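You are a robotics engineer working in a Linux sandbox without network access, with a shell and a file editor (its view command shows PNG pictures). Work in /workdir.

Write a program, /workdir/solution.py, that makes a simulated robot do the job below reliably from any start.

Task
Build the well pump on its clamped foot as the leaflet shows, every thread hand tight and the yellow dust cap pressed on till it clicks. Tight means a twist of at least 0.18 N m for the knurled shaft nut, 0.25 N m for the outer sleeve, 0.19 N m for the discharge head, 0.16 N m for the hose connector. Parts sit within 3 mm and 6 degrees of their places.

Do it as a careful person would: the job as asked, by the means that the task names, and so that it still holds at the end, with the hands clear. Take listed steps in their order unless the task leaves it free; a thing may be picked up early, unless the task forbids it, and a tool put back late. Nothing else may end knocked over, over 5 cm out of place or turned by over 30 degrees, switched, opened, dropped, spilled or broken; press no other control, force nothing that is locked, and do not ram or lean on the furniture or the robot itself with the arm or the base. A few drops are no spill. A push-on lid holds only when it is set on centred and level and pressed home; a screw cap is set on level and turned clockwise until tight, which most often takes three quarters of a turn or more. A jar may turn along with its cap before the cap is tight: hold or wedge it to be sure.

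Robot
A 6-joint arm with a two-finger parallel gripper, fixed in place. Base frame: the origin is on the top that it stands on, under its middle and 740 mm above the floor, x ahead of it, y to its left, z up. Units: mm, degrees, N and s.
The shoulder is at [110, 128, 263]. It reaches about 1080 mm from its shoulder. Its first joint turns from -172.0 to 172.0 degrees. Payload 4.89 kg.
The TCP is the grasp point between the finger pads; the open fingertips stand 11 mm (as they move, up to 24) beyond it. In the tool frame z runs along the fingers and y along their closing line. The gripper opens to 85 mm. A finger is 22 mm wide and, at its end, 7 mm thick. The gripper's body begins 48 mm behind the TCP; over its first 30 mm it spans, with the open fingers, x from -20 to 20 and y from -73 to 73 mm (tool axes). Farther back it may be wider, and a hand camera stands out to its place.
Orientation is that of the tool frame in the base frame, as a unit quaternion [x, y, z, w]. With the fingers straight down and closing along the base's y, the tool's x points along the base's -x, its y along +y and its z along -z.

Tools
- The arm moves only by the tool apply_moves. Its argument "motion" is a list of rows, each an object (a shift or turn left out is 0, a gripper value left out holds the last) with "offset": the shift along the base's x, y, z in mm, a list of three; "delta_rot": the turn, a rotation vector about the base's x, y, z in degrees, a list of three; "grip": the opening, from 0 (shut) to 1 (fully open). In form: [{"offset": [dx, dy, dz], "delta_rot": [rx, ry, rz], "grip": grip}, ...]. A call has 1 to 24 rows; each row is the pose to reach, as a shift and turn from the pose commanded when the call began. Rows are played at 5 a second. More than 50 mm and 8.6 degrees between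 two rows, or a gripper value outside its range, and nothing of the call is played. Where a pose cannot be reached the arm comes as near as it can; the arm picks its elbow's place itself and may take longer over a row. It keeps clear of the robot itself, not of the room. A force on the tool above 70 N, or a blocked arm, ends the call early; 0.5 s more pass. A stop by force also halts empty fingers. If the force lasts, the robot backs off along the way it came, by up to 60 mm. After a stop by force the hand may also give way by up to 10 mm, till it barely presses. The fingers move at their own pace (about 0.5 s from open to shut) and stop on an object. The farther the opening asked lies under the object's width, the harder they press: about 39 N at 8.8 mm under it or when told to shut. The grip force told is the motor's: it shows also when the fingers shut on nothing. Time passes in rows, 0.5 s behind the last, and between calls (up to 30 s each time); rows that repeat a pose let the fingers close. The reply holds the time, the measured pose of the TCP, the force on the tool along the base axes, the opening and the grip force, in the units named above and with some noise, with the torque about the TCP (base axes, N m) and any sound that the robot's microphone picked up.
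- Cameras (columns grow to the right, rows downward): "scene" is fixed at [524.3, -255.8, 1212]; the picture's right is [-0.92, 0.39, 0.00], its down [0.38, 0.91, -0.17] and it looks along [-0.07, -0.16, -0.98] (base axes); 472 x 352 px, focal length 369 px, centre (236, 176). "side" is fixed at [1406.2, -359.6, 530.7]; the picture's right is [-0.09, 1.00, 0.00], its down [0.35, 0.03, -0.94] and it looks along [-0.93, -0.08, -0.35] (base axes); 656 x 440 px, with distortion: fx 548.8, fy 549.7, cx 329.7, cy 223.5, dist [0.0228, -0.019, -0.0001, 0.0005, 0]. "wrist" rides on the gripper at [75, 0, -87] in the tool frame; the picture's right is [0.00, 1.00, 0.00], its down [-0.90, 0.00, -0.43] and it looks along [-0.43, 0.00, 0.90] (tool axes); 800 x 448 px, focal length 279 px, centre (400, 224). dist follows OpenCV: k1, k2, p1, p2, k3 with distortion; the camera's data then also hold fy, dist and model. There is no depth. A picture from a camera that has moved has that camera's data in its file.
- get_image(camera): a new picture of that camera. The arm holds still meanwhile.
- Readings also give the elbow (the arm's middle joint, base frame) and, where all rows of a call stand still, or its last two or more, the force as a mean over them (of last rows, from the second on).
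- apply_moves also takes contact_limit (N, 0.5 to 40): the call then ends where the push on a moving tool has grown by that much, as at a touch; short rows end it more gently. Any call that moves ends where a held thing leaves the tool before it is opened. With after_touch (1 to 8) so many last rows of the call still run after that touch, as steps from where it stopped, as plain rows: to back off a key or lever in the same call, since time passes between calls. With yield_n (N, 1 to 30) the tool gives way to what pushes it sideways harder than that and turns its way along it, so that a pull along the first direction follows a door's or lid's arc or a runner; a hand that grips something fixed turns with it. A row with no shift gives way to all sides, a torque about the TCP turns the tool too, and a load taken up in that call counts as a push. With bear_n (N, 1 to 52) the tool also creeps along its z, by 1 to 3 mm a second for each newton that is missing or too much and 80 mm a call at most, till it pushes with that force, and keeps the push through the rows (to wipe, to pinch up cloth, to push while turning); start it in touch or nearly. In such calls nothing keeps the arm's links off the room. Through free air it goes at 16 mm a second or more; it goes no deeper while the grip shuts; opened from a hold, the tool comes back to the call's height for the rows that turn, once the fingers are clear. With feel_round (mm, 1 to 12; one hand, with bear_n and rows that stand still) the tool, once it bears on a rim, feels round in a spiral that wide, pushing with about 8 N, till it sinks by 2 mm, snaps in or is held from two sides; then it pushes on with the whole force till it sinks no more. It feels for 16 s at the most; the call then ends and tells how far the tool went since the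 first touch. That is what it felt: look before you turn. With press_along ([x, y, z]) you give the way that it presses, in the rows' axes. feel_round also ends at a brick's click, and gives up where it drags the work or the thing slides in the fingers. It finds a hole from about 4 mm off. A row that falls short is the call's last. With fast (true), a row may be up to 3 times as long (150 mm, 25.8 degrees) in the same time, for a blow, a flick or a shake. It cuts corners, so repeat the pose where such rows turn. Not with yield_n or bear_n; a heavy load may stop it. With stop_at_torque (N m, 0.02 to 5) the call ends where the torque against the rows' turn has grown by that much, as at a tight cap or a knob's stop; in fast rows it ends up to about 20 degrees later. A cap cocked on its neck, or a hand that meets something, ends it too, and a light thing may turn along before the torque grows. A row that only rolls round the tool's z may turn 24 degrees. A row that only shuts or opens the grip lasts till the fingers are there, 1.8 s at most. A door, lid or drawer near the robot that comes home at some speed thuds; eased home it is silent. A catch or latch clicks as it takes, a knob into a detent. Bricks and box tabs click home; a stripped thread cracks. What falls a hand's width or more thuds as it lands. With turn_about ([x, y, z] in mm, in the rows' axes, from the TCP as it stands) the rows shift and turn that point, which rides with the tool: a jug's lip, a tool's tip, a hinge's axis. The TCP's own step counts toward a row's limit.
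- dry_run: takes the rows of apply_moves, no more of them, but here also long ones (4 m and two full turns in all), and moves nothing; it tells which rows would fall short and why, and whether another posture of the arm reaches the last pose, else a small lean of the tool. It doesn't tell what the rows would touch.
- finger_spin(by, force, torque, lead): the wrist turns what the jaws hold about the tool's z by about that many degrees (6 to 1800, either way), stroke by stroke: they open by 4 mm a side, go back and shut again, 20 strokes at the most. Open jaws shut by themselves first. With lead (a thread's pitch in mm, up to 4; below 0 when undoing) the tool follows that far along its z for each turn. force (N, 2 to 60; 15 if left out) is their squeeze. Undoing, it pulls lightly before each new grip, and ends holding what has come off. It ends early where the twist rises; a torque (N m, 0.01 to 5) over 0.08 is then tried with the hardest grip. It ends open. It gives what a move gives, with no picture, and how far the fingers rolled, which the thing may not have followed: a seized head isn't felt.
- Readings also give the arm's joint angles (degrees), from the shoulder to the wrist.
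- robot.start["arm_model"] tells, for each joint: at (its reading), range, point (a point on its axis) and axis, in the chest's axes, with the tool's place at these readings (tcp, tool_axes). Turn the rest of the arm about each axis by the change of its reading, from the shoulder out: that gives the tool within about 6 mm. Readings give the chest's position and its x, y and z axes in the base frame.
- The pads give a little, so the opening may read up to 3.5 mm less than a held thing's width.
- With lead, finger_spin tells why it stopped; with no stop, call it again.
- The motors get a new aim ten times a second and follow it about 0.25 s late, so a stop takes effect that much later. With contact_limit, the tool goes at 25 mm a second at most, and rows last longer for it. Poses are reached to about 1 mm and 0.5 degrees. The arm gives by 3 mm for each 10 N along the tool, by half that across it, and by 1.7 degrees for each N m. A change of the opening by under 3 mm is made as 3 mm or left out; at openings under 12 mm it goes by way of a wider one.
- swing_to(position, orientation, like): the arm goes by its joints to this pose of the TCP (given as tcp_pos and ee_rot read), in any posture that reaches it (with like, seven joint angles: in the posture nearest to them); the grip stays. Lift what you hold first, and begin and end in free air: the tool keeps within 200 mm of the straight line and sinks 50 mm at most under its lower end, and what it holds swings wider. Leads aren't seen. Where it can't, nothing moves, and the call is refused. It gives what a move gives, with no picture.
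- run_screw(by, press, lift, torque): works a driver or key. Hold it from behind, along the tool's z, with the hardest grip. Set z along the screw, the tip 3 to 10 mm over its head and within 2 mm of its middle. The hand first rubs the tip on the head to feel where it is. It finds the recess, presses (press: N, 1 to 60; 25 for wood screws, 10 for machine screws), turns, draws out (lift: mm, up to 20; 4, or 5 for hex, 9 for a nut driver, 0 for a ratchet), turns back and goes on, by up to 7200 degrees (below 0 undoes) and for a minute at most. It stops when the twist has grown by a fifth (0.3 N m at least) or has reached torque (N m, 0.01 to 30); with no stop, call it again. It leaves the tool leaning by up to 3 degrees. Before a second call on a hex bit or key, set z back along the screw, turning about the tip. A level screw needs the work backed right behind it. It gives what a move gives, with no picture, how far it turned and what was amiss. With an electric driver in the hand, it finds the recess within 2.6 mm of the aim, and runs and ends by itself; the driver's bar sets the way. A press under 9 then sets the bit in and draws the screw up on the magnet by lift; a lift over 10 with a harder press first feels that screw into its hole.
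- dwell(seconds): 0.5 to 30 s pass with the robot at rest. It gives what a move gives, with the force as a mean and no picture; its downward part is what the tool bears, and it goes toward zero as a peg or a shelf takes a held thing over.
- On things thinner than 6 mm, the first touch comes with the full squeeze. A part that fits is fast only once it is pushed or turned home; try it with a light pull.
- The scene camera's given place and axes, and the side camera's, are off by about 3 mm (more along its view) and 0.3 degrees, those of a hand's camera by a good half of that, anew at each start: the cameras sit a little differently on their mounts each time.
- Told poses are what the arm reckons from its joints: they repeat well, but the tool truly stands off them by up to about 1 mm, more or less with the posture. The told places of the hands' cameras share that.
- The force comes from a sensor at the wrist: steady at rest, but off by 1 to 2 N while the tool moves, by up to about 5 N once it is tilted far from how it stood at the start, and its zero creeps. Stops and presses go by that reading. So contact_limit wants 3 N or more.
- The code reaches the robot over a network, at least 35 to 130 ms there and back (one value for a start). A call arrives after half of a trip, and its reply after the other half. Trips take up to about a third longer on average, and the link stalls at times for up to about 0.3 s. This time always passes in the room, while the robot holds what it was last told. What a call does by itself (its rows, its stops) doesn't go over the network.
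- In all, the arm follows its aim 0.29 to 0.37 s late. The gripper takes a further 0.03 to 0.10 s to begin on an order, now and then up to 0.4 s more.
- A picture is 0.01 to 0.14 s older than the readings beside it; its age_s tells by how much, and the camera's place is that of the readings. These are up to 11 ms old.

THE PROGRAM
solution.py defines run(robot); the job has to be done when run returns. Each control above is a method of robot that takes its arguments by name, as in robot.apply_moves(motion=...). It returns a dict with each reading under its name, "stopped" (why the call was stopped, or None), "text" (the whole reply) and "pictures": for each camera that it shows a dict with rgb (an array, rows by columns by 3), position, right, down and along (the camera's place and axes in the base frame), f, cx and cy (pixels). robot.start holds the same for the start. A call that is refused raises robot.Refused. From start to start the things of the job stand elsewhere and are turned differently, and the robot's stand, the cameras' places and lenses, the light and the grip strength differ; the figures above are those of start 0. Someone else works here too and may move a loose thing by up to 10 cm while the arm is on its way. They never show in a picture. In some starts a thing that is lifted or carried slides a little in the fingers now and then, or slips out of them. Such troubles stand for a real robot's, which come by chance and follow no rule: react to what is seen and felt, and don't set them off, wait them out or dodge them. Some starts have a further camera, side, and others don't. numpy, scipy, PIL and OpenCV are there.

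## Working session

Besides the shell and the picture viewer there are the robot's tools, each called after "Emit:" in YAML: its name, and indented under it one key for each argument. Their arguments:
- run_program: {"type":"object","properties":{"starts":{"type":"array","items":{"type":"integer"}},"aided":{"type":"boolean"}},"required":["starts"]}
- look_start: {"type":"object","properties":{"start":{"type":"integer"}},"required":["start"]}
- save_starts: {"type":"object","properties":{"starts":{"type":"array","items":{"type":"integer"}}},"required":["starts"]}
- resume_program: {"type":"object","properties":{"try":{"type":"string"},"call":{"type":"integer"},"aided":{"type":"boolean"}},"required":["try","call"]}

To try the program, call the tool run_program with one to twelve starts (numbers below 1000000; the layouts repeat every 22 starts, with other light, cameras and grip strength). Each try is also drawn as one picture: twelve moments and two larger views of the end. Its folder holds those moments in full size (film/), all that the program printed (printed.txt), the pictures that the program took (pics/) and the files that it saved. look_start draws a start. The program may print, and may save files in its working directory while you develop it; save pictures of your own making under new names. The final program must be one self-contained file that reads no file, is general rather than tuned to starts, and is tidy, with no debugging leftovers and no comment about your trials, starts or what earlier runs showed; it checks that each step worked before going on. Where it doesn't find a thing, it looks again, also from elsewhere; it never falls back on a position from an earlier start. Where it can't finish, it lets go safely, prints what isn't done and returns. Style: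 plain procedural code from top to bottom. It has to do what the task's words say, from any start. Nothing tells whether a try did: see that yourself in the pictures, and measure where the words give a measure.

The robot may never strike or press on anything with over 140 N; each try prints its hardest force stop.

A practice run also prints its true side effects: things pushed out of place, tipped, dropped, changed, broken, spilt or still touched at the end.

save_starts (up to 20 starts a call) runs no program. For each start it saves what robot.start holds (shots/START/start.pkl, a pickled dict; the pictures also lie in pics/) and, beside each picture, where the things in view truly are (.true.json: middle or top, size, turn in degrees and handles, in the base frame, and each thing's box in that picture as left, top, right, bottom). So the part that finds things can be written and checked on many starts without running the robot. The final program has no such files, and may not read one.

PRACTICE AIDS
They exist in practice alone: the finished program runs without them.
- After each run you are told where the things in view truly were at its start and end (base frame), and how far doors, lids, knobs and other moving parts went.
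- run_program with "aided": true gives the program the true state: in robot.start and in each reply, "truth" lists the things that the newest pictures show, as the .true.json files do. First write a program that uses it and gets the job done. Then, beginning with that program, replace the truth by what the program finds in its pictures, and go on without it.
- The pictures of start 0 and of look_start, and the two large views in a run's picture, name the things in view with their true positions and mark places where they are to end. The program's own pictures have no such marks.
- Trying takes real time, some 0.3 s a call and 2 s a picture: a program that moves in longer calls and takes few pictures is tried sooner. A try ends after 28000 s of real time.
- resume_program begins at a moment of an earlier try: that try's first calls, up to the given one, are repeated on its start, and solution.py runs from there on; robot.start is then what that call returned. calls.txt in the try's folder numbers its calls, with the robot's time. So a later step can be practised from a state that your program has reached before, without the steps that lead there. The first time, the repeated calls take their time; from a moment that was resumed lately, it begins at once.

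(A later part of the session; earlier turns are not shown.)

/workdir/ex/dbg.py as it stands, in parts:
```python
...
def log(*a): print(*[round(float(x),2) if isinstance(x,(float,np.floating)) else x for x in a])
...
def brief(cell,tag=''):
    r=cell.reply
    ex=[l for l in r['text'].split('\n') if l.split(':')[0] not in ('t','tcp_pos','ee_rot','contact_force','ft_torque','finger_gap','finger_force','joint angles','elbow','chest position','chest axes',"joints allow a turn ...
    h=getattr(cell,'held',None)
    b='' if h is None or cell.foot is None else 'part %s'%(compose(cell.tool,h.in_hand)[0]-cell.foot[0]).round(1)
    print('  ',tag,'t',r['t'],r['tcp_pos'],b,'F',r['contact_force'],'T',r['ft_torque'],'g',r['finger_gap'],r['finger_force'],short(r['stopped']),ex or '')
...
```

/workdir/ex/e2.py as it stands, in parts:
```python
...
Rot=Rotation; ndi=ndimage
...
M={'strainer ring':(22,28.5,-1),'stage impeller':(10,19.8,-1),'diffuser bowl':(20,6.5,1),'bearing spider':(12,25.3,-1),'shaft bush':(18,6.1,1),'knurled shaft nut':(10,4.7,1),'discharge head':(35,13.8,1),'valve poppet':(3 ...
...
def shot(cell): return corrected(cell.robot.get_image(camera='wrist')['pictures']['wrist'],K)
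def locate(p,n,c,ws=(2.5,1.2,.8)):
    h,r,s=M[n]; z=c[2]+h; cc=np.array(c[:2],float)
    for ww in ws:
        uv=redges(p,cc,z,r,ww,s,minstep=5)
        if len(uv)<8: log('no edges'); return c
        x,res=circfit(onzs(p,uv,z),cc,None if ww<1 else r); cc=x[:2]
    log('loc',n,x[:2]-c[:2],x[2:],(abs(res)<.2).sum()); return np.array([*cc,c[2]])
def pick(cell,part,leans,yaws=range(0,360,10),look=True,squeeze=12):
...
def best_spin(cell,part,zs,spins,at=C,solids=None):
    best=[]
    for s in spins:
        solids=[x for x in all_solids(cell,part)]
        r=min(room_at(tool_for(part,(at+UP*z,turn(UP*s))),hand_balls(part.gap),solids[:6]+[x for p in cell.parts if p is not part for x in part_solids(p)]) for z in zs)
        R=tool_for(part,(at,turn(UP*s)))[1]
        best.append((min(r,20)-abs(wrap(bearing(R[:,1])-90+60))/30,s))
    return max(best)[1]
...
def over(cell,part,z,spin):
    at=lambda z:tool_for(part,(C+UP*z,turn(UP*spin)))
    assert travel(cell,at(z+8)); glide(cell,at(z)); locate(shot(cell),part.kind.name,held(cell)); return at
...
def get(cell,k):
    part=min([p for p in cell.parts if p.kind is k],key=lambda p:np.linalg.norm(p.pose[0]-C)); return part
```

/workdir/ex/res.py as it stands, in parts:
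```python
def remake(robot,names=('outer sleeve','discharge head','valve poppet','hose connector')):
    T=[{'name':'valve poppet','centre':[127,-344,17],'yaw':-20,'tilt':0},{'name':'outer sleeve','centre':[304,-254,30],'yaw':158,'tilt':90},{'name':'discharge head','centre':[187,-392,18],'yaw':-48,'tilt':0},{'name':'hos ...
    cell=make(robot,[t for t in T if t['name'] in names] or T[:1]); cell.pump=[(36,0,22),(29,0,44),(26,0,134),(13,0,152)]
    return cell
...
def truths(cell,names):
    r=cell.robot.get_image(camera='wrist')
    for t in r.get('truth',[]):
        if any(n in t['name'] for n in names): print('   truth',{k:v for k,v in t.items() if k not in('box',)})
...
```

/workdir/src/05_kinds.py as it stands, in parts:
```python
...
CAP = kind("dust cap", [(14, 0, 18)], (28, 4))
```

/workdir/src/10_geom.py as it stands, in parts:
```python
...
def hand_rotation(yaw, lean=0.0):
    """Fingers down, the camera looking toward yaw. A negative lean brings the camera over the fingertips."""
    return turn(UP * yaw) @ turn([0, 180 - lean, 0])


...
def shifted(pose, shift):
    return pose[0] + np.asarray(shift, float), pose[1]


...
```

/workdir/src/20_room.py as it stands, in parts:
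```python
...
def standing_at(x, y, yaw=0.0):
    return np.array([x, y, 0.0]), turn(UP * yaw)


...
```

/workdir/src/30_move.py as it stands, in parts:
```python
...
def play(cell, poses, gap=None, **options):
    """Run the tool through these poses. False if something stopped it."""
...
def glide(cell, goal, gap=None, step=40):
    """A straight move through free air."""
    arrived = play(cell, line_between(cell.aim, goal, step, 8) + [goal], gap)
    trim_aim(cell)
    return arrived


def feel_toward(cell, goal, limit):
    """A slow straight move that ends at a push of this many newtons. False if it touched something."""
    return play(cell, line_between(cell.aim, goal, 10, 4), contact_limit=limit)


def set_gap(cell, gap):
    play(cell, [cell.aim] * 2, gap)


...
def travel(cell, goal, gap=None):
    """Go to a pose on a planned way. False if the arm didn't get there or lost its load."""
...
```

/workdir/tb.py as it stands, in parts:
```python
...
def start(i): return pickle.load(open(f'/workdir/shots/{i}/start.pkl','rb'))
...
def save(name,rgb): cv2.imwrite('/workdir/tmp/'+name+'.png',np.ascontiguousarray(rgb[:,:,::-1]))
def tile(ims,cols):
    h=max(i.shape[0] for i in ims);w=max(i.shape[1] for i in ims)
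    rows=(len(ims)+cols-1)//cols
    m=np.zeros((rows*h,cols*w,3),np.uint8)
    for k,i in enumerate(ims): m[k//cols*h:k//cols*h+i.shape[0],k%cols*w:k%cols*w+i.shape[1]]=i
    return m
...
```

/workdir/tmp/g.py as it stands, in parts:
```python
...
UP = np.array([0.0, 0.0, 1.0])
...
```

View /workdir/tmp/a.png

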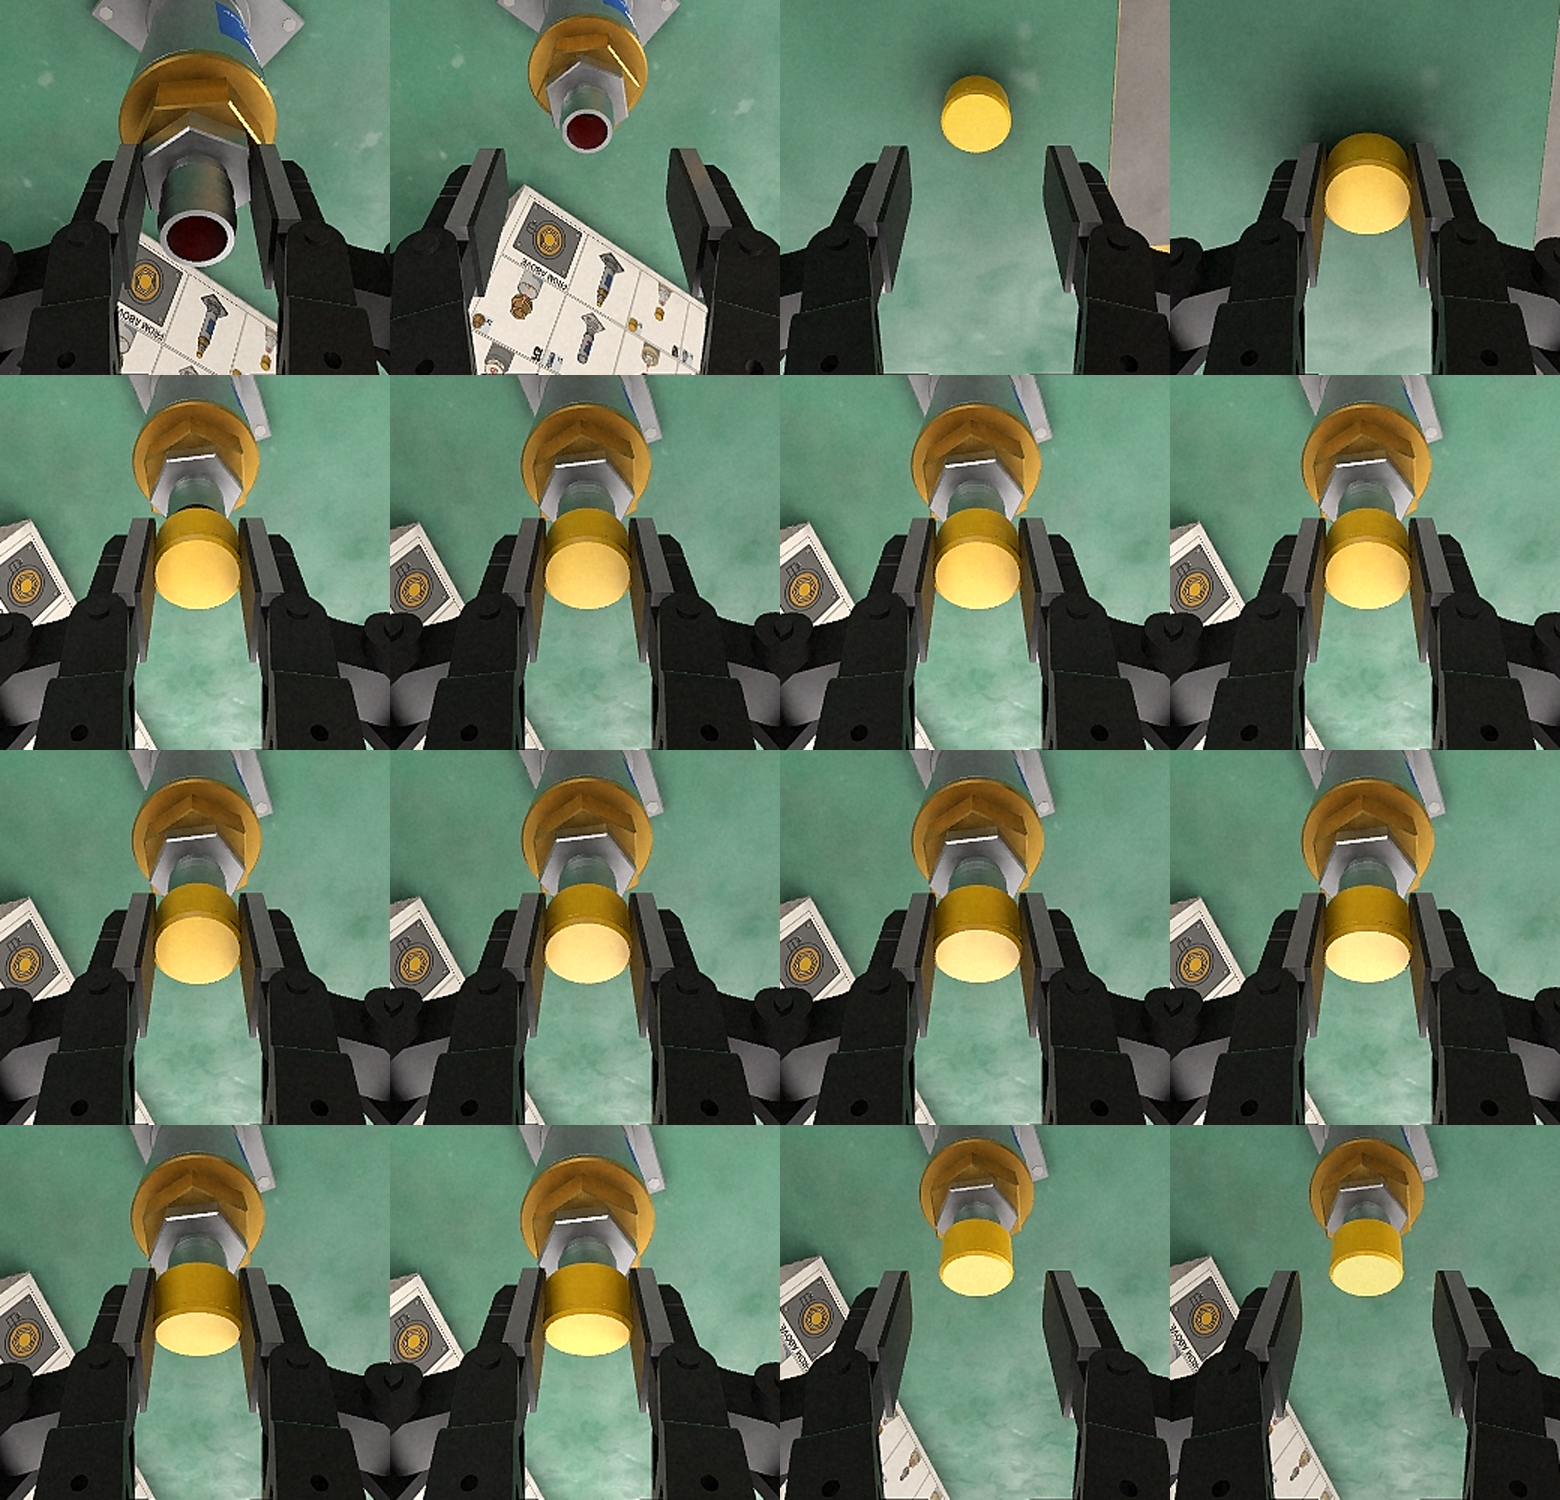

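```bash
cd /workdir && sed -n '448,490p' runs/018_start3/calls.txt | tr '\n' ';'
```

```text
448 1010.7 s apply_moves;449 1011.8 s apply_moves;450 1041.0 s finger_spin;451 1041.1 s get_image;452 1071.0 s finger_spin;453 1071.1 s get_image;454 1108.0 s finger_spin;455 1108.0 s get_image;456 1109.3 s apply_moves;457 1110.4 s apply_moves;458 1111.7 s apply_moves;459 1112.9 s apply_moves;460 1114.2 s apply_moves;461 1114.3 s get_image;462 1115.5 s apply_moves;463 1116.8 s apply_moves;464 1118.1 s apply_moves;465 1118.1 s get_image;466 1119.4 s apply_moves;467 1120.7 s apply_moves;468 1122.0 s apply_moves;469 1122.0 s get_image;470 1123.3 s apply_moves;471 1124.6 s apply_moves;472 1124.6 s get_image;473 1128.3 s apply_moves;474 1129.4 s apply_moves;475 1129.4 s get_image;476 1130.5 s apply_moves;477 1132.1 s apply_moves;478 1133.4 s apply_moves;479 1134.3 s apply_moves;480 1134.3 s get_image;481 1135.8 s apply_moves;482 1137.1 s apply_moves;483 1140.4 s apply_moves;484 1141.5 s apply_moves;485 1141.5 s get_image;486 1142.7 s apply_moves;487 1142.8 s get_image;488 1142.9 s get_image;489 1144.2 s apply_moves;490 1144.2 s get_image;
```

```bash
cd /workdir && cat ex/res.py - <<'E' | ./mk
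def look_down(cell,xy,z,yaw):
    R=hand_rotation(yaw,-25); pose=(np.array([*xy,z])-R@[75,0,-87],R)
    assert travel(cell,pose); glide(cell,pose); return shot(cell)
def run(robot):
    cell=remake(robot,('hose connector',)); cell.parts=cell.parts[1:]; cell.parts[-1].pose=standing_at(414,-271)
    cell.pump=[(36,0,22),(30,0,175),(23,0,195),(18,0,208),(11,0,232)]
    for yaw in (310,220,40):
        p=look_down(cell,C[:2],229+150,yaw); log('conn',locate(p,'hose connector',C+UP*186)-C)
    part=get(cell,CAP); M['dust cap']=(17,13.4,-1)
    for yaw in (220,40,310):
        p=look_down(cell,part.pose[0][:2],165,yaw); part.pose=(locate(p,'dust cap',part.pose[0]),part.pose[1]); log(part.pose[0])
    pick(cell,part,[0],[310],look=False); play(cell,[cell.aim]*3); brief(cell,'lifted')
    at=over(cell,part,234,best_spin(cell,part,(210,234),range(0,360,15)))
    feel_toward(cell,at(205),5); shot(cell); truths(cell,['cap'])
    for k in range(7):
        play(cell,[shifted(cell.aim,-UP*2.5)]*3); brief(cell,'push'); truths(cell,['cap'])
    set_gap(cell,42); glide(cell,shifted(cell.aim,UP*45)); shot(cell); truths(cell,['cap'])
    print(part.in_hand)
E
```

```text
(no output)
```

Emit:
resume_program:
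  try: "018_start3"
  call: 471
  aided: true

```text
start 3: the program ran to its end; ended at 1194 s after 55 calls; force stops 0; side effects: none; picture: runs/019_start3/film.png
truly, at the start (base frame, mm): strainer ring middle [556.0, -651.0, 11.0], turned 57.0 degrees; stage impeller middle [479.0, -524.0, 5.0], turned 86.0 degrees; diffuser bowl middle [534.0, -447.0, 10.0], turned -149.0 degrees; stage impeller middle [658.0, -642.0, 5.0], turned 24.0 degrees; diffuser bowl middle [279.0, -564.0, 10.0], turned 179.0 degrees; stage impeller middle [393.0, -484.0, 5.0], turned 24.0 degrees; diffuser bowl middle [632.0, -518.0, 10.0], turned -176.0 degrees; stage impeller middle [495.0, -774.0, 5.0], turned -70.0 degrees; diffuser bowl middle [656.0, -800.0, 10.0], turned -162.0 degrees; bearing spider middle [440.0, -361.0, 6.0], turned -71.0 degrees; shaft bush middle [585.0, -569.0, 9.0], turned -117.0 degrees; valve poppet middle [127.0, -344.0, 17.0], turned -20.0 degrees; knurled shaft nut middle [352.0, -394.0, 5.0], turned 55.0 degrees; outer sleeve middle [304.0, -254.0, 30.0], turned 158.0 degrees; discharge head middle [187.0, -392.0, 18.0], turned -48.0 degrees; hose connector middle [216.0, -314.0, 16.0], turned -44.0 degrees
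truly, at the end (base frame, mm): strainer ring middle [291.0, -432.0, 33.0], turned 90.0 degrees; outer sleeve middle [290.0, -431.0, 106.0], turned 113.0 degrees; discharge head middle [290.0, -431.0, 176.0], turned 0.0 degrees; hose connector middle [290.0, -431.0, 208.0], turned 32.0 degrees; dust cap middle [290.0, -432.0, 225.0], turned -75.0 degrees; leaflet middle [272.0, -831.0, 133.0], turned 132.0 degrees
: [290.0, -432.0, 235.0], 'size': [27.0, 27.0, 17.0], 'yaw': -75.0, 'tilt': 1, 'foot_top_z': [226.0, 244.0]}
   push t 1182.4 [289.7, -431.0, 251.7] part [ -0.2  -0.4 224.4] F [-0.5, 1.1, 0.7] T [-0.13, -0.08, -0.03] g 26.9 40.0  ['mean force: [-0.32, 1.24, 0.69]']
   truth {'name': 'dust cap', 'centre': [290.0, -432.0, 233.0], 'size': [27.0, 27.0, 17.0], 'yaw': -75.0, 'tilt': 0, 'foot_top_z': [224.0, 242.0]}
   push t 1183.7 [289.6, -430.8, 248.5] part [ -0.3  -0.2 221.2] F [-0.2, 1.2, 0.8] T [-0.15, -0.04, -0.03] g 26.9 40.1  ['mean force: [-0.09, 1.08, 0.78]']
   truth {'name': 'dust cap', 'centre': [290.0, -432.0, 230.0], 'size': [27.0, 27.0, 17.0], 'yaw': -75.0, 'tilt': 0, 'foot_top_z': [221.0, 239.0]}
   push t 1185.1 [289.7, -431.1, 246.5] part [ -0.2  -0.5 219.2] F [0.3, 1.0, 1.1] T [-0.12, 0.02, -0.02] g 26.9 39.9  ['mean force: [0.11, 0.94, 1.09]']
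   truth {'name': 'dust cap', 'centre': [290.0, -432.0, 228.0], 'size': [27.0, 27.0, 17.0], 'yaw': -75.0, 'tilt': 0, 'foot_top_z': [219.0, 237.0]}
   push t 1186.4 [289.7, -430.9, 244.4] part [ -0.2  -0.3 217.1] F [0.4, 0.7, 0.8] T [-0.09, 0.05, -0.03] g 26.9 39.9  ['mean force: [0.26, 0.74, 0.96]']
   truth {'name': 'dust cap', 'centre': [290.0, -432.0, 226.0], 'size': [27.0, 27.0, 17.0], 'yaw': -75.0, 'tilt': 0, 'foot_top_z': [217.0, 235.0]}
   push t 1187.8 [289.6, -430.8, 243.4] part [ -0.3  -0.2 216.1] F [-0.2, 2.0, 5.4] T [-0.06, 0.02, -0.03] g 26.9 40.5  ['mean force: [-0.15, 2.01, 5.29]']
   truth {'name': 'dust cap', 'centre': [290.0, -432.0, 225.0], 'size': [27.0, 27.0, 17.0], 'yaw': -75.0, 'tilt': 0, 'foot_top_z': [216.0, 233.0]}
   push t 1189.1 [289.8, -430.8, 243.4] part [ -0.1  -0.2 216.1] F [-0.4, 3.7, 10.7] T [-0.06, 0.03, -0.04] g 26.9 39.3  ['mean force: [-0.44, 3.54, 10.68]']
   truth {'name': 'dust cap', 'centre': [290.0, -432.0, 225.0], 'size': [27.0, 27.0, 17.0], 'yaw': -75.0, 'tilt': 0, 'foot_top_z': [216.0, 233.0]}
   push t 1190.5 [289.8, -430.8, 243.3] part [ -0.1  -0.3 216. ] F [-1.2, 5.5, 17.8] T [0.0, 0.03, -0.04] g 26.9 39.9  ['mean force: [-1.09, 5.53, 17.76]']
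   truth {'name': 'dust cap', 'centre': [290.0, -432.0, 224.0], 'size': [27.0, 27.0, 17.0], 'yaw': -75.0, 'tilt': 0, 'foot_top_z': [216.0, 233.0]}
   truth {'name': 'dust cap', 'centre': [290.0, -432.0, 225.0], 'size': [27.0, 27.0, 17.0], 'yaw': -75.0, 'tilt': 0, 'foot_top_z': [216.0, 233.0]}
(array([ 0.26,  0.17, 27.3 ]), array([[-0.64,  0.76, -0.01],
       [ 0.76,  0.64,  0.  ],
       [ 0.01, -0.  , -1.  ]]))
```

```bash
cd /workdir && cut -c1-260 runs/019_start3/printed.txt | head -70
```

```text
loc hose connector [-0.21  0.21] [7.61] 58
conn [ -0.21   0.21 186.  ]
loc hose connector [ 0.37 -0.27] [7.59] 54
conn [  0.37  -0.27 186.  ]
loc hose connector [ 0.26 -0.34] [7.58] 53
conn [  0.26  -0.34 186.  ]
loc dust cap [-0.1   0.04] [13.34] 70
[ 413.9  -270.96    0.  ]
loc dust cap [-0.43 -0.42] [13.32] 72
[ 413.46 -271.38    0.  ]
loc dust cap [0.15 0.33] [13.29] 71
[ 413.61 -271.05    0.  ]
PICK dust cap [ 413.61 -271.05    0.  ] 310 0 19.88
   {'contact_limit': 6} t 1170.0 [413.5, -271.2, 27.9]  F [0.0, 0.7, 0.5] T [-0.09, -0.04, -0.03] g 42.0 0.1  
   gripped t 1172.1 [413.5, -271.3, 27.3] part [123.6 159.4   0. ] F [-0.8, 0.9, 0.5] T [-0.12, -0.11, -0.03] g 26.9 40.4  ['mean force: [-0.32, 1.12, 1.27]']
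   lifted t 1174.9 [413.4, -270.6, 72.7] part [123.5 160.1  45.4] F [0.1, 1.0, -0.2] T [-0.12, 0.0, -0.04] g 26.9 40.1  ['mean force: [0.28, 0.87, -0.41]']
loc dust cap [-0.58  0.7 ] [12.57] 30
   {'contact_limit': 5} t 1180.7 [289.5, -431.3, 253.7] part [ -0.4  -0.7 226.4] F [-0.4, 2.2, -0.3] T [-0.16, -0.06, -0.03] g 26.9 39.8 TOUCH 
   truth {'name': 'dust cap', 'centre': [290.0, -432.0, 235.0], 'size': [27.0, 27.0, 17.0], 'yaw': -75.0, 'tilt': 1, 'foot_top_z': [226.0, 244.0]}
   push t 1182.4 [289.7, -431.0, 251.7] part [ -0.2  -0.4 224.4] F [-0.5, 1.1, 0.7] T [-0.13, -0.08, -0.03] g 26.9 40.0  ['mean force: [-0.32, 1.24, 0.69]']
   truth {'name': 'dust cap', 'centre': [290.0, -432.0, 233.0], 'size': [27.0, 27.0, 17.0], 'yaw': -75.0, 'tilt': 0, 'foot_top_z': [224.0, 242.0]}
   push t 1183.7 [289.6, -430.8, 248.5] part [ -0.3  -0.2 221.2] F [-0.2, 1.2, 0.8] T [-0.15, -0.04, -0.03] g 26.9 40.1  ['mean force: [-0.09, 1.08, 0.78]']
   truth {'name': 'dust cap', 'centre': [290.0, -432.0, 230.0], 'size': [27.0, 27.0, 17.0], 'yaw': -75.0, 'tilt': 0, 'foot_top_z': [221.0, 239.0]}
   push t 1185.1 [289.7, -431.1, 246.5] part [ -0.2  -0.5 219.2] F [0.3, 1.0, 1.1] T [-0.12, 0.02, -0.02] g 26.9 39.9  ['mean force: [0.11, 0.94, 1.09]']
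   truth {'name': 'dust cap', 'centre': [290.0, -432.0, 228.0], 'size': [27.0, 27.0, 17.0], 'yaw': -75.0, 'tilt': 0, 'foot_top_z': [219.0, 237.0]}
   push t 1186.4 [289.7, -430.9, 244.4] part [ -0.2  -0.3 217.1] F [0.4, 0.7, 0.8] T [-0.09, 0.05, -0.03] g 26.9 39.9  ['mean force: [0.26, 0.74, 0.96]']
   truth {'name': 'dust cap', 'centre': [290.0, -432.0, 226.0], 'size': [27.0, 27.0, 17.0], 'yaw': -75.0, 'tilt': 0, 'foot_top_z': [217.0, 235.0]}
   push t 1187.8 [289.6, -430.8, 243.4] part [ -0.3  -0.2 216.1] F [-0.2, 2.0, 5.4] T [-0.06, 0.02, -0.03] g 26.9 40.5  ['mean force: [-0.15, 2.01, 5.29]']
   truth {'name': 'dust cap', 'centre': [290.0, -432.0, 225.0], 'size': [27.0, 27.0, 17.0], 'yaw': -75.0, 'tilt': 0, 'foot_top_z': [216.0, 233.0]}
   push t 1189.1 [289.8, -430.8, 243.4] part [ -0.1  -0.2 216.1] F [-0.4, 3.7, 10.7] T [-0.06, 0.03, -0.04] g 26.9 39.3  ['mean force: [-0.44, 3.54, 10.68]']
   truth {'name': 'dust cap', 'centre': [290.0, -432.0, 225.0], 'size': [27.0, 27.0, 17.0], 'yaw': -75.0, 'tilt': 0, 'foot_top_z': [216.0, 233.0]}
   push t 1190.5 [289.8, -430.8, 243.3] part [ -0.1  -0.3 216. ] F [-1.2, 5.5, 17.8] T [0.0, 0.03, -0.04] g 26.9 39.9  ['mean force: [-1.09, 5.53, 17.76]']
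   truth {'name': 'dust cap', 'centre': [290.0, -432.0, 224.0], 'size': [27.0, 27.0, 17.0], 'yaw': -75.0, 'tilt': 0, 'foot_top_z': [216.0, 233.0]}
   truth {'name': 'dust cap', 'centre': [290.0, -432.0, 225.0], 'size': [27.0, 27.0, 17.0], 'yaw': -75.0, 'tilt': 0, 'foot_top_z': [216.0, 233.0]}
(array([ 0.26,  0.17, 27.3 ]), array([[-0.64,  0.76, -0.01],
       [ 0.76,  0.64,  0.  ],
       [ 0.01, -0.  , -1.  ]]))
```

```bash
cd /workdir && tail -4 runs/019_start3/calls.txt; cat ex/res.py - <<'E' | ./mk
def run(robot):
    cell=remake(robot,('hose connector',)); cell.parts=[]
    set_gap(cell,0); R=cell.aim[1]; at=lambda z:(C+UP*(z+23.7),R)
    glide(cell,at(240)); feel_toward(cell,at(225),4); log('top',cell.tool[0][2]-23.7)
    for k in range(8):
        play(cell,[shifted(cell.aim,-UP*2.2)]*3); brief(cell,'push %.1f'%(cell.tool[0][2]-23.7)); truths(cell,['cap'])
        if 'click' in cell.reply['text']: print(cell.reply['text']); print({k:v for k,v in cell.reply.items() if k not in('text','truth')})
    glide(cell,at(260)); shot(cell); truths(cell,['cap'])
E
```

```text
523 1192.7 s apply_moves
524 1193.9 s apply_moves
525 1194.0 s get_image
526 1194.1 s get_image
```

Emit:
resume_program:
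  try: "019_start3"
  call: 524
  aided: true

```text
start 3: the program ran to its end; ended at 1210 s after 22 calls; force stops 0; side effects: none; picture: runs/020_start3/film.png
truly, at the start (base frame, mm): strainer ring middle [556.0, -651.0, 11.0], turned 57.0 degrees; stage impeller middle [479.0, -524.0, 5.0], turned 86.0 degrees; diffuser bowl middle [534.0, -447.0, 10.0], turned -149.0 degrees; stage impeller middle [658.0, -642.0, 5.0], turned 24.0 degrees; diffuser bowl middle [279.0, -564.0, 10.0], turned 179.0 degrees; stage impeller middle [393.0, -484.0, 5.0], turned 24.0 degrees; diffuser bowl middle [632.0, -518.0, 10.0], turned -176.0 degrees; stage impeller middle [495.0, -774.0, 5.0], turned -70.0 degrees; diffuser bowl middle [656.0, -800.0, 10.0], turned -162.0 degrees; bearing spider middle [440.0, -361.0, 6.0], turned -71.0 degrees; shaft bush middle [585.0, -569.0, 9.0], turned -117.0 degrees; valve poppet middle [127.0, -344.0, 17.0], turned -20.0 degrees; knurled shaft nut middle [352.0, -394.0, 5.0], turned 55.0 degrees; outer sleeve middle [304.0, -254.0, 30.0], turned 158.0 degrees; discharge head middle [187.0, -392.0, 18.0], turned -48.0 degrees; hose connector middle [216.0, -314.0, 16.0], turned -44.0 degrees
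truly, at the end (base frame, mm): strainer ring middle [291.0, -432.0, 33.0], turned 90.0 degrees; outer sleeve middle [290.0, -431.0, 106.0], turned 113.0 degrees; discharge head middle [290.0, -431.0, 176.0], turned 0.0 degrees; hose connector middle [290.0, -431.0, 208.0], turned 32.0 degrees; dust cap middle [290.0, -431.0, 224.0], turned -75.0 degrees; leaflet middle [272.0, -831.0, 133.0], turned 132.0 degrees
0.03] g 0.0 32.0  ['mean force: [-0.37, 1.62, 5.95]']
   truth {'name': 'dust cap', 'centre': [290.0, -432.0, 225.0], 'size': [27.0, 27.0, 17.0], 'yaw': -75.0, 'tilt': 0, 'foot_top_z': [216.0, 233.0]}
   push 232.9 t 1200.2 [290.0, -431.2, 256.6]  F [-0.7, 3.0, 10.8] T [0.0, -0.02, -0.03] g 0.0 31.5  ['mean force: [-0.7, 2.93, 10.83]']
   truth {'name': 'dust cap', 'centre': [290.0, -432.0, 225.0], 'size': [27.0, 27.0, 17.0], 'yaw': -75.0, 'tilt': 0, 'foot_top_z': [216.0, 233.0]}
   push 232.7 t 1201.5 [290.0, -431.2, 256.4]  F [-0.8, 4.4, 15.8] T [0.03, 0.02, -0.03] g 0.0 32.2  ['mean force: [-1.03, 4.33, 15.86]']
   truth {'name': 'dust cap', 'centre': [290.0, -432.0, 225.0], 'size': [27.0, 27.0, 17.0], 'yaw': -75.0, 'tilt': 0, 'foot_top_z': [216.0, 233.0]}
   push 232.7 t 1202.9 [290.0, -431.2, 256.4]  F [-1.4, 5.6, 21.0] T [0.1, -0.01, -0.03] g 0.0 32.2  ['mean force: [-1.36, 5.67, 20.87]']
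   truth {'name': 'dust cap', 'centre': [290.0, -432.0, 224.0], 'size': [27.0, 27.0, 17.0], 'yaw': -75.0, 'tilt': 0, 'foot_top_z': [216.0, 233.0]}
   push 232.5 t 1204.2 [290.0, -431.2, 256.2]  F [-1.8, 7.1, 25.7] T [0.11, -0.02, -0.03] g 0.0 31.5  ['mean force: [-1.69, 6.89, 25.81]']
   truth {'name': 'dust cap', 'centre': [290.0, -432.0, 224.0], 'size': [27.0, 27.0, 17.0], 'yaw': -75.0, 'tilt': 0, 'foot_top_z': [216.0, 233.0]}
    t 1205.6 [289.9, -430.8, 255.1]  F [-2.1, 9.9, 31.3] T [0.15, 0.06, -0.02] g 0.0 31.7  ['mean force: [-2.2, 9.47, 31.27]', 'heard: snap']
   push 231.4 t 1205.6 [289.9, -430.8, 255.1]  F [-2.1, 9.9, 31.3] T [0.15, 0.06, -0.02] g 0.0 31.7  ['mean force: [-2.2, 9.47, 31.27]', 'heard: snap']
   truth {'name': 'dust cap', 'centre': [290.0, -431.0, 223.0], 'size': [27.0, 27.0, 17.0], 'yaw': -75.0, 'tilt': 0, 'foot_top_z': [215.0, 232.0]}
   push 231.4 t 1206.9 [289.9, -430.8, 255.1]  F [-2.5, 9.7, 36.0] T [0.2, 0.02, -0.02] g 0.0 32.0  ['mean force: [-2.22, 9.82, 35.59]']
   truth {'name': 'dust cap', 'centre': [290.0, -431.0, 223.0], 'size': [27.0, 27.0, 17.0], 'yaw': -75.0, 'tilt': 0, 'foot_top_z': [215.0, 232.0]}
   push 231.3 t 1208.3 [289.9, -430.8, 255.0]  F [-2.5, 10.7, 40.7] T [0.25, 0.08, -0.02] g 0.0 31.6  ['mean force: [-2.48, 10.92, 40.57]']
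   truth {'name': 'dust cap', 'centre': [290.0, -431.0, 223.0], 'size': [27.0, 27.0, 17.0], 'yaw': -75.0, 'tilt': 0, 'foot_top_z': [215.0, 232.0]}
   truth {'name': 'dust cap', 'centre': [290.0, -431.0, 224.0], 'size': [27.0, 27.0, 17.0], 'yaw': -75.0, 'tilt': 0, 'foot_top_z': [215.0, 232.0]}
```

```bash
cd /workdir && cut -c1-460 runs/020_start3/printed.txt | head -70
```

```text
   {'contact_limit': 4} t 1197.6 [290.0, -431.1, 256.9]  F [-0.4, 1.0, 2.3] T [-0.09, -0.08, -0.03] g 0.0 31.3 TOUCH 
top 233.2
   push 233.1 t 1198.8 [290.0, -431.2, 256.8]  F [-0.1, 1.9, 6.0] T [-0.07, 0.01, -0.03] g 0.0 32.0  ['mean force: [-0.37, 1.62, 5.95]']
   truth {'name': 'dust cap', 'centre': [290.0, -432.0, 225.0], 'size': [27.0, 27.0, 17.0], 'yaw': -75.0, 'tilt': 0, 'foot_top_z': [216.0, 233.0]}
   push 232.9 t 1200.2 [290.0, -431.2, 256.6]  F [-0.7, 3.0, 10.8] T [0.0, -0.02, -0.03] g 0.0 31.5  ['mean force: [-0.7, 2.93, 10.83]']
   truth {'name': 'dust cap', 'centre': [290.0, -432.0, 225.0], 'size': [27.0, 27.0, 17.0], 'yaw': -75.0, 'tilt': 0, 'foot_top_z': [216.0, 233.0]}
   push 232.7 t 1201.5 [290.0, -431.2, 256.4]  F [-0.8, 4.4, 15.8] T [0.03, 0.02, -0.03] g 0.0 32.2  ['mean force: [-1.03, 4.33, 15.86]']
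   truth {'name': 'dust cap', 'centre': [290.0, -432.0, 225.0], 'size': [27.0, 27.0, 17.0], 'yaw': -75.0, 'tilt': 0, 'foot_top_z': [216.0, 233.0]}
   push 232.7 t 1202.9 [290.0, -431.2, 256.4]  F [-1.4, 5.6, 21.0] T [0.1, -0.01, -0.03] g 0.0 32.2  ['mean force: [-1.36, 5.67, 20.87]']
   truth {'name': 'dust cap', 'centre': [290.0, -432.0, 224.0], 'size': [27.0, 27.0, 17.0], 'yaw': -75.0, 'tilt': 0, 'foot_top_z': [216.0, 233.0]}
   push 232.5 t 1204.2 [290.0, -431.2, 256.2]  F [-1.8, 7.1, 25.7] T [0.11, -0.02, -0.03] g 0.0 31.5  ['mean force: [-1.69, 6.89, 25.81]']
   truth {'name': 'dust cap', 'centre': [290.0, -432.0, 224.0], 'size': [27.0, 27.0, 17.0], 'yaw': -75.0, 'tilt': 0, 'foot_top_z': [216.0, 233.0]}
    t 1205.6 [289.9, -430.8, 255.1]  F [-2.1, 9.9, 31.3] T [0.15, 0.06, -0.02] g 0.0 31.7  ['mean force: [-2.2, 9.47, 31.27]', 'heard: snap']
   push 231.4 t 1205.6 [289.9, -430.8, 255.1]  F [-2.1, 9.9, 31.3] T [0.15, 0.06, -0.02] g 0.0 31.7  ['mean force: [-2.2, 9.47, 31.27]', 'heard: snap']
   truth {'name': 'dust cap', 'centre': [290.0, -431.0, 223.0], 'size': [27.0, 27.0, 17.0], 'yaw': -75.0, 'tilt': 0, 'foot_top_z': [215.0, 232.0]}
   push 231.4 t 1206.9 [289.9, -430.8, 255.1]  F [-2.5, 9.7, 36.0] T [0.2, 0.02, -0.02] g 0.0 32.0  ['mean force: [-2.22, 9.82, 35.59]']
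   truth {'name': 'dust cap', 'centre': [290.0, -431.0, 223.0], 'size': [27.0, 27.0, 17.0], 'yaw': -75.0, 'tilt': 0, 'foot_top_z': [215.0, 232.0]}
   push 231.3 t 1208.3 [289.9, -430.8, 255.0]  F [-2.5, 10.7, 40.7] T [0.25, 0.08, -0.02] g 0.0 31.6  ['mean force: [-2.48, 10.92, 40.57]']
   truth {'name': 'dust cap', 'centre': [290.0, -431.0, 223.0], 'size': [27.0, 27.0, 17.0], 'yaw': -75.0, 'tilt': 0, 'foot_top_z': [215.0, 232.0]}
   truth {'name': 'dust cap', 'centre': [290.0, -431.0, 224.0], 'size': [27.0, 27.0, 17.0], 'yaw': -75.0, 'tilt': 0, 'foot_top_z': [215.0, 232.0]}
```

```bash
cd /workdir && python3 -c "
from tb import *
save('a',tile([start(i)['pictures']['scene']['rgb'] for i in range(0,16)],4))
"
```

```text
(no output)
```

View /workdir/tmp/a.png

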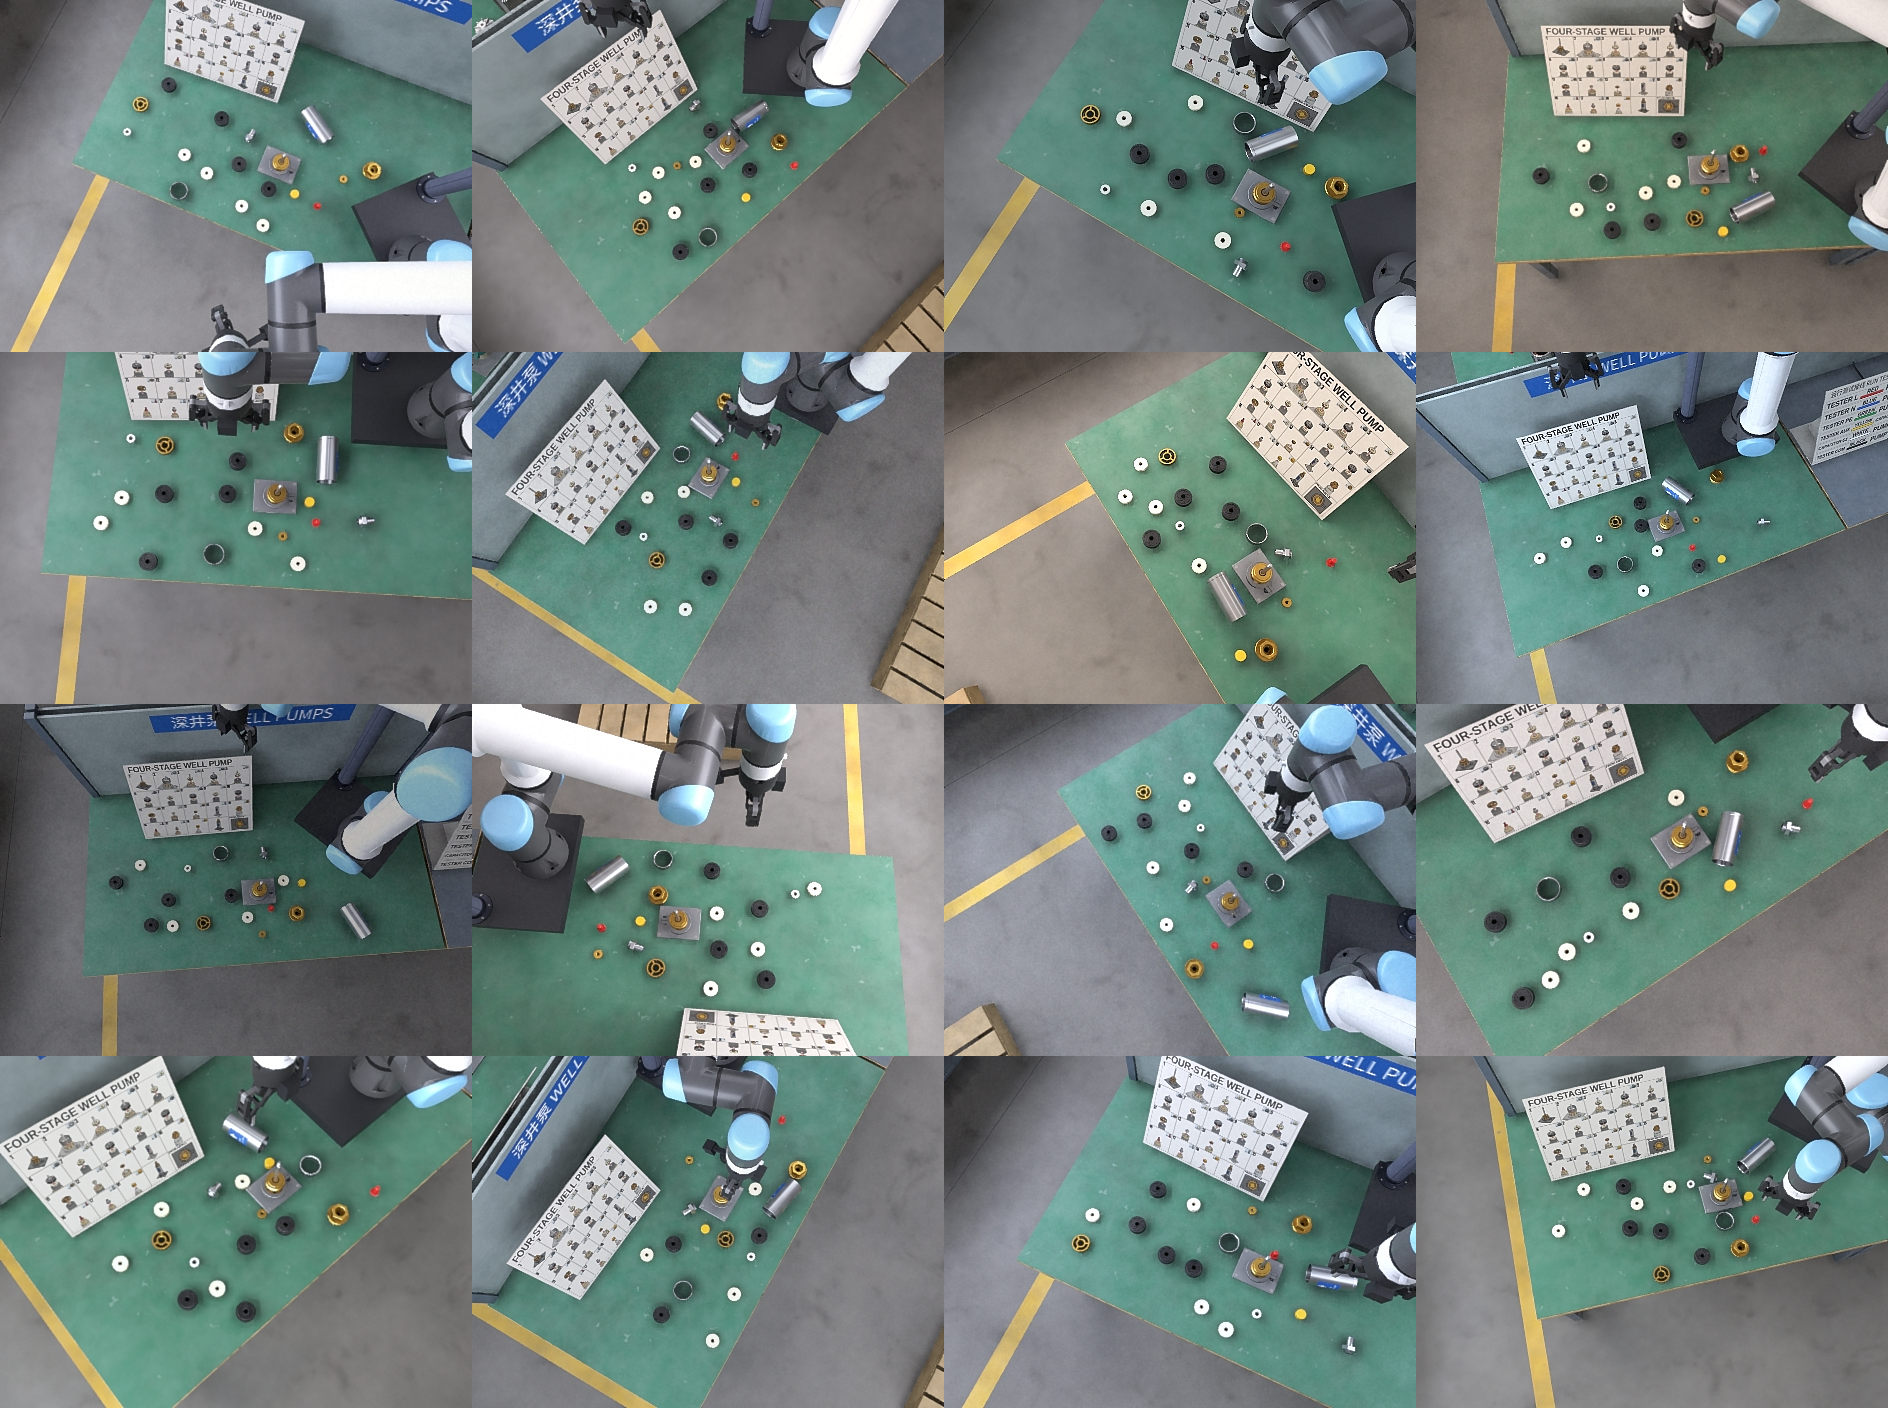

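```bash
cd /workdir && python3 -c "
from tb import *
for i in range(40):
    s=start(i); R=Rot.from_quat(s['ee_rot']).as_matrix(); w=s['pictures']['wrist']; c=s['pictures']['scene']
    print(i,np.round(s['tcp_pos']).astype(int),np.round(R[:,2],2),'W',w['rgb'].shape[:2],round(w['f']),w.get('dist'),np.round(R.T@(np.array(w['position'])-s['tcp_pos'])).astype(int),np.round(R.T@w['along'],2),'S',c['rgb'].shape[:2],round(c['f']),c.get('dist'),c.get('model'),int(c['position'][2]))
print(w.keys())
"
```

```text
0 [611 -72 365] [ 0.  0. -1.] W (448, 800) 279 None [ 76  -1 -86] [-0.43 -0.    0.9 ] S (352, 472) 369 None None 1212
1 [ 195 -526  408] [ 0.  0. -1.] W (448, 800) 279 None [ 75   1 -85] [-0.43  0.    0.9 ] S (352, 472) 317 None None 1053
2 [ 318 -460  377] [ 0.  0. -1.] W (448, 800) 279 None [ 75   0 -86] [-0.43 -0.    0.9 ] S (352, 472) 431 None None 1095
3 [ 229 -584  401] [ 0.  0. -1.] W (448, 800) 279 None [ 76   0 -86] [-0.43  0.    0.9 ] S (352, 472) 484 None None 1408
4 [ 242 -541  390] [ 0.  0. -1.] W (448, 800) 279 None [ 75   0 -86] [-0.43  0.    0.9 ] S (352, 472) 397 None None 1127
5 [433 -52 348] [-0.  0. -1.] W (448, 800) 279 None [ 75   0 -85] [-0.43 -0.    0.9 ] S (352, 472) 347 None None 1131
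6 [ 322 -306  383] [-0.01 -0.01 -1.  ] W (448, 800) 279 None [ 75  -1 -86] [-0.43  0.    0.9 ] S (352, 472) 395 None None 1077
7 [ -46 -558  420] [ 0.  0. -1.] W (448, 800) 279 None [ 75  -1 -86] [-0.43 -0.    0.9 ] S (352, 472) 307 None None 1120
8 [ 205 -460  373] [-0.  0. -1.] W (448, 800) 279 None [ 75   0 -86] [-0.43  0.    0.9 ] S (352, 472) 320 None None 1174
9 [625  54 369] [ 0.  0. -1.] W (448, 800) 279 None [ 76   0 -85] [-0.43 -0.    0.9 ] S (352, 472) 388 None None 1127
10 [ 392 -318  373] [-0.  0. -1.] W (448, 800) 279 None [ 75   0 -85] [-0.43 -0.    0.9 ] S (352, 472) 360 None None 1133
11 [ 404 -173  376] [ 0.  0. -1.] W (448, 800) 279 None [ 74   0 -86] [-0.43  0.    0.9 ] S (352, 472) 476 None None 1160
12 [  60 -433  362] [ 0.  0. -1.] W (448, 800) 279 None [ 74   0 -85] [-0.43 -0.    0.9 ] S (352, 472) 422 None None 1076
13 [ 344 -421  358] [-0.  0. -1.] W (448, 800) 279 None [ 76   0 -86] [-0.43 -0.    0.9 ] S (352, 472) 484 None None 1498
14 [ 355 -260  396] [ 0.  0. -1.] W (448, 800) 279 None [ 75  -1 -85] [-0.43 -0.    0.9 ] S (352, 472) 413 None None 1154
15 [500 -52 346] [ 0. -0. -1.] W (448, 800) 279 None [ 75   0 -86] [-0.43  0.    0.9 ] S (352, 472) 484 None None 1490
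16 [ 412 -259  359] [ 0.  0. -1.] W (448, 800) 279 None [ 75   0 -86] [-0.43  0.    0.9 ] S (352, 472) 484 None None 1441
17 [ 403 -159  423] [ 0. -0. -1.] W (448, 800) 279 None [ 75   0 -86] [-0.43  0.    0.9 ] S (352, 472) 484 None None 1096
18 [ 393 -418  358] [-0.  0. -1.] W (448, 800) 279 None [ 75   0 -86] [-0.43  0.    0.9 ] S (352, 472) 426 None None 1105
19 [ 164 -413  345] [ 0.  0. -1.] W (448, 800) 279 None [ 75   1 -86] [-0.43  0.    0.9 ] S (352, 472) 424 None None 1102
20 [ 296 -316  392] [ 0.  0. -1.] W (448, 800) 279 None [ 76   0 -86] [-0.43 -0.    0.9 ] S (352, 472) 388 None None 1120
21 [ 461 -284  399] [ 0.  0. -1.] W (448, 800) 279 None [ 75  -1 -86] [-0.43  0.    0.9 ] S (352, 472) 479 None None 1141
22 [ 168 -558  386] [ 0.  0. -1.] W (448, 800) 279 None [ 75   0 -86] [-0.43 -0.    0.9 ] S (352, 472) 390 None None 1163
23 [488 -78 354] [ 0.  0. -1.] W (448, 800) 279 None [ 76   0 -86] [-0.43 -0.    0.9 ] S (352, 472) 343 None None 1088
24 [550 -26 426] [ 0.  0. -1.] W (448, 800) 279 None [ 76   0 -86] [-0.43  0.    0.9 ] S (352, 472) 476 None None 1115
25 [614 -58 417] [ 0.  0. -1.] W (448, 800) 279 None [ 75   0 -85] [-0.43  0.    0.9 ] S (352, 472) 375 None None 1090
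26 [ 255 -436  337] [-0. -0. -1.] W (448, 800) 279 None [ 75   0 -86] [-0.43 -0.    0.9 ] S (352, 472) 426 None None 1062
27 [562 -47 386] [-0. -0. -1.] W (448, 800) 279 None [ 76   0 -86] [-0.43 -0.    0.9 ] S (352, 472) 484 None None 1461
28 [573 148 386] [-0. -0. -1.] W (448, 800) 279 None [ 76   0 -86] [-0.43  0.    0.9 ] S (352, 472) 315 None None 1083
29 [   3 -560  427] [-0.  0. -1.] W (448, 800) 279 None [ 75   1 -86] [-0.43 -0.    0.9 ] S (352, 472) 343 None None 1112
30 [579 -40 432] [ 0.  0. -1.] W (448, 800) 279 None [ 75   0 -86] [-0.43  0.    0.9 ] S (352, 472) 483 None None 1138
31 [ 612 -113  340] [ 0.  0. -1.] W (448, 800) 279 None [ 74   0 -86] [-0.43  0.    0.9 ] S (352, 472) 484 None None 1460
32 [614   1 427] [ 0.  0. -1.] W (448, 800) 279 None [ 75  -1 -86] [-0.43  0.    0.9 ] S (352, 472) 388 None None 1123
33 [  10 -459  442] [ 0.  0. -1.] W (448, 800) 279 None [ 76   0 -86] [-0.43  0.    0.9 ] S (352, 472) 359 None None 1159
34 [ -52 -558  344] [ 0.  0. -1.] W (448, 800) 279 None [ 74   0 -86] [-0.43 -0.    0.9 ] S (352, 472) 375 None None 1134
35 [-187 -752  443] [ 0.  0. -1.] W (448, 800) 279 None [ 75   0 -86] [-0.43  0.    0.9 ] S (352, 472) 409 None None 1171
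36 [-202 -749  379] [ 0.  0. -1.] W (448, 800) 279 None [ 75   0 -86] [-0.43 -0.    0.9 ] S (352, 472) 481 None None 1249
37 [432  -3 412] [-0.  0. -1.] W (448, 800) 279 None [ 75   0 -86] [-0.43  0.    0.9 ] S (352, 472) 437 None None 1149
38 [ 207 -528  439] [ 0.  0. -1.] W (448, 800) 279 None [ 75   0 -85] [-0.43  0.    0.9 ] S (352, 472) 364 None None 1118
39 [483 212 360] [ 0.  0. -1.] W (448, 800) 279 None [ 75   1 -86] [-0.43  0.    0.9 ] S (352, 472) 480 None None 1107
dict_keys(['position', 'right', 'down', 'along', 'f', 'cx', 'cy', 'age_s', 'rgb'])
```

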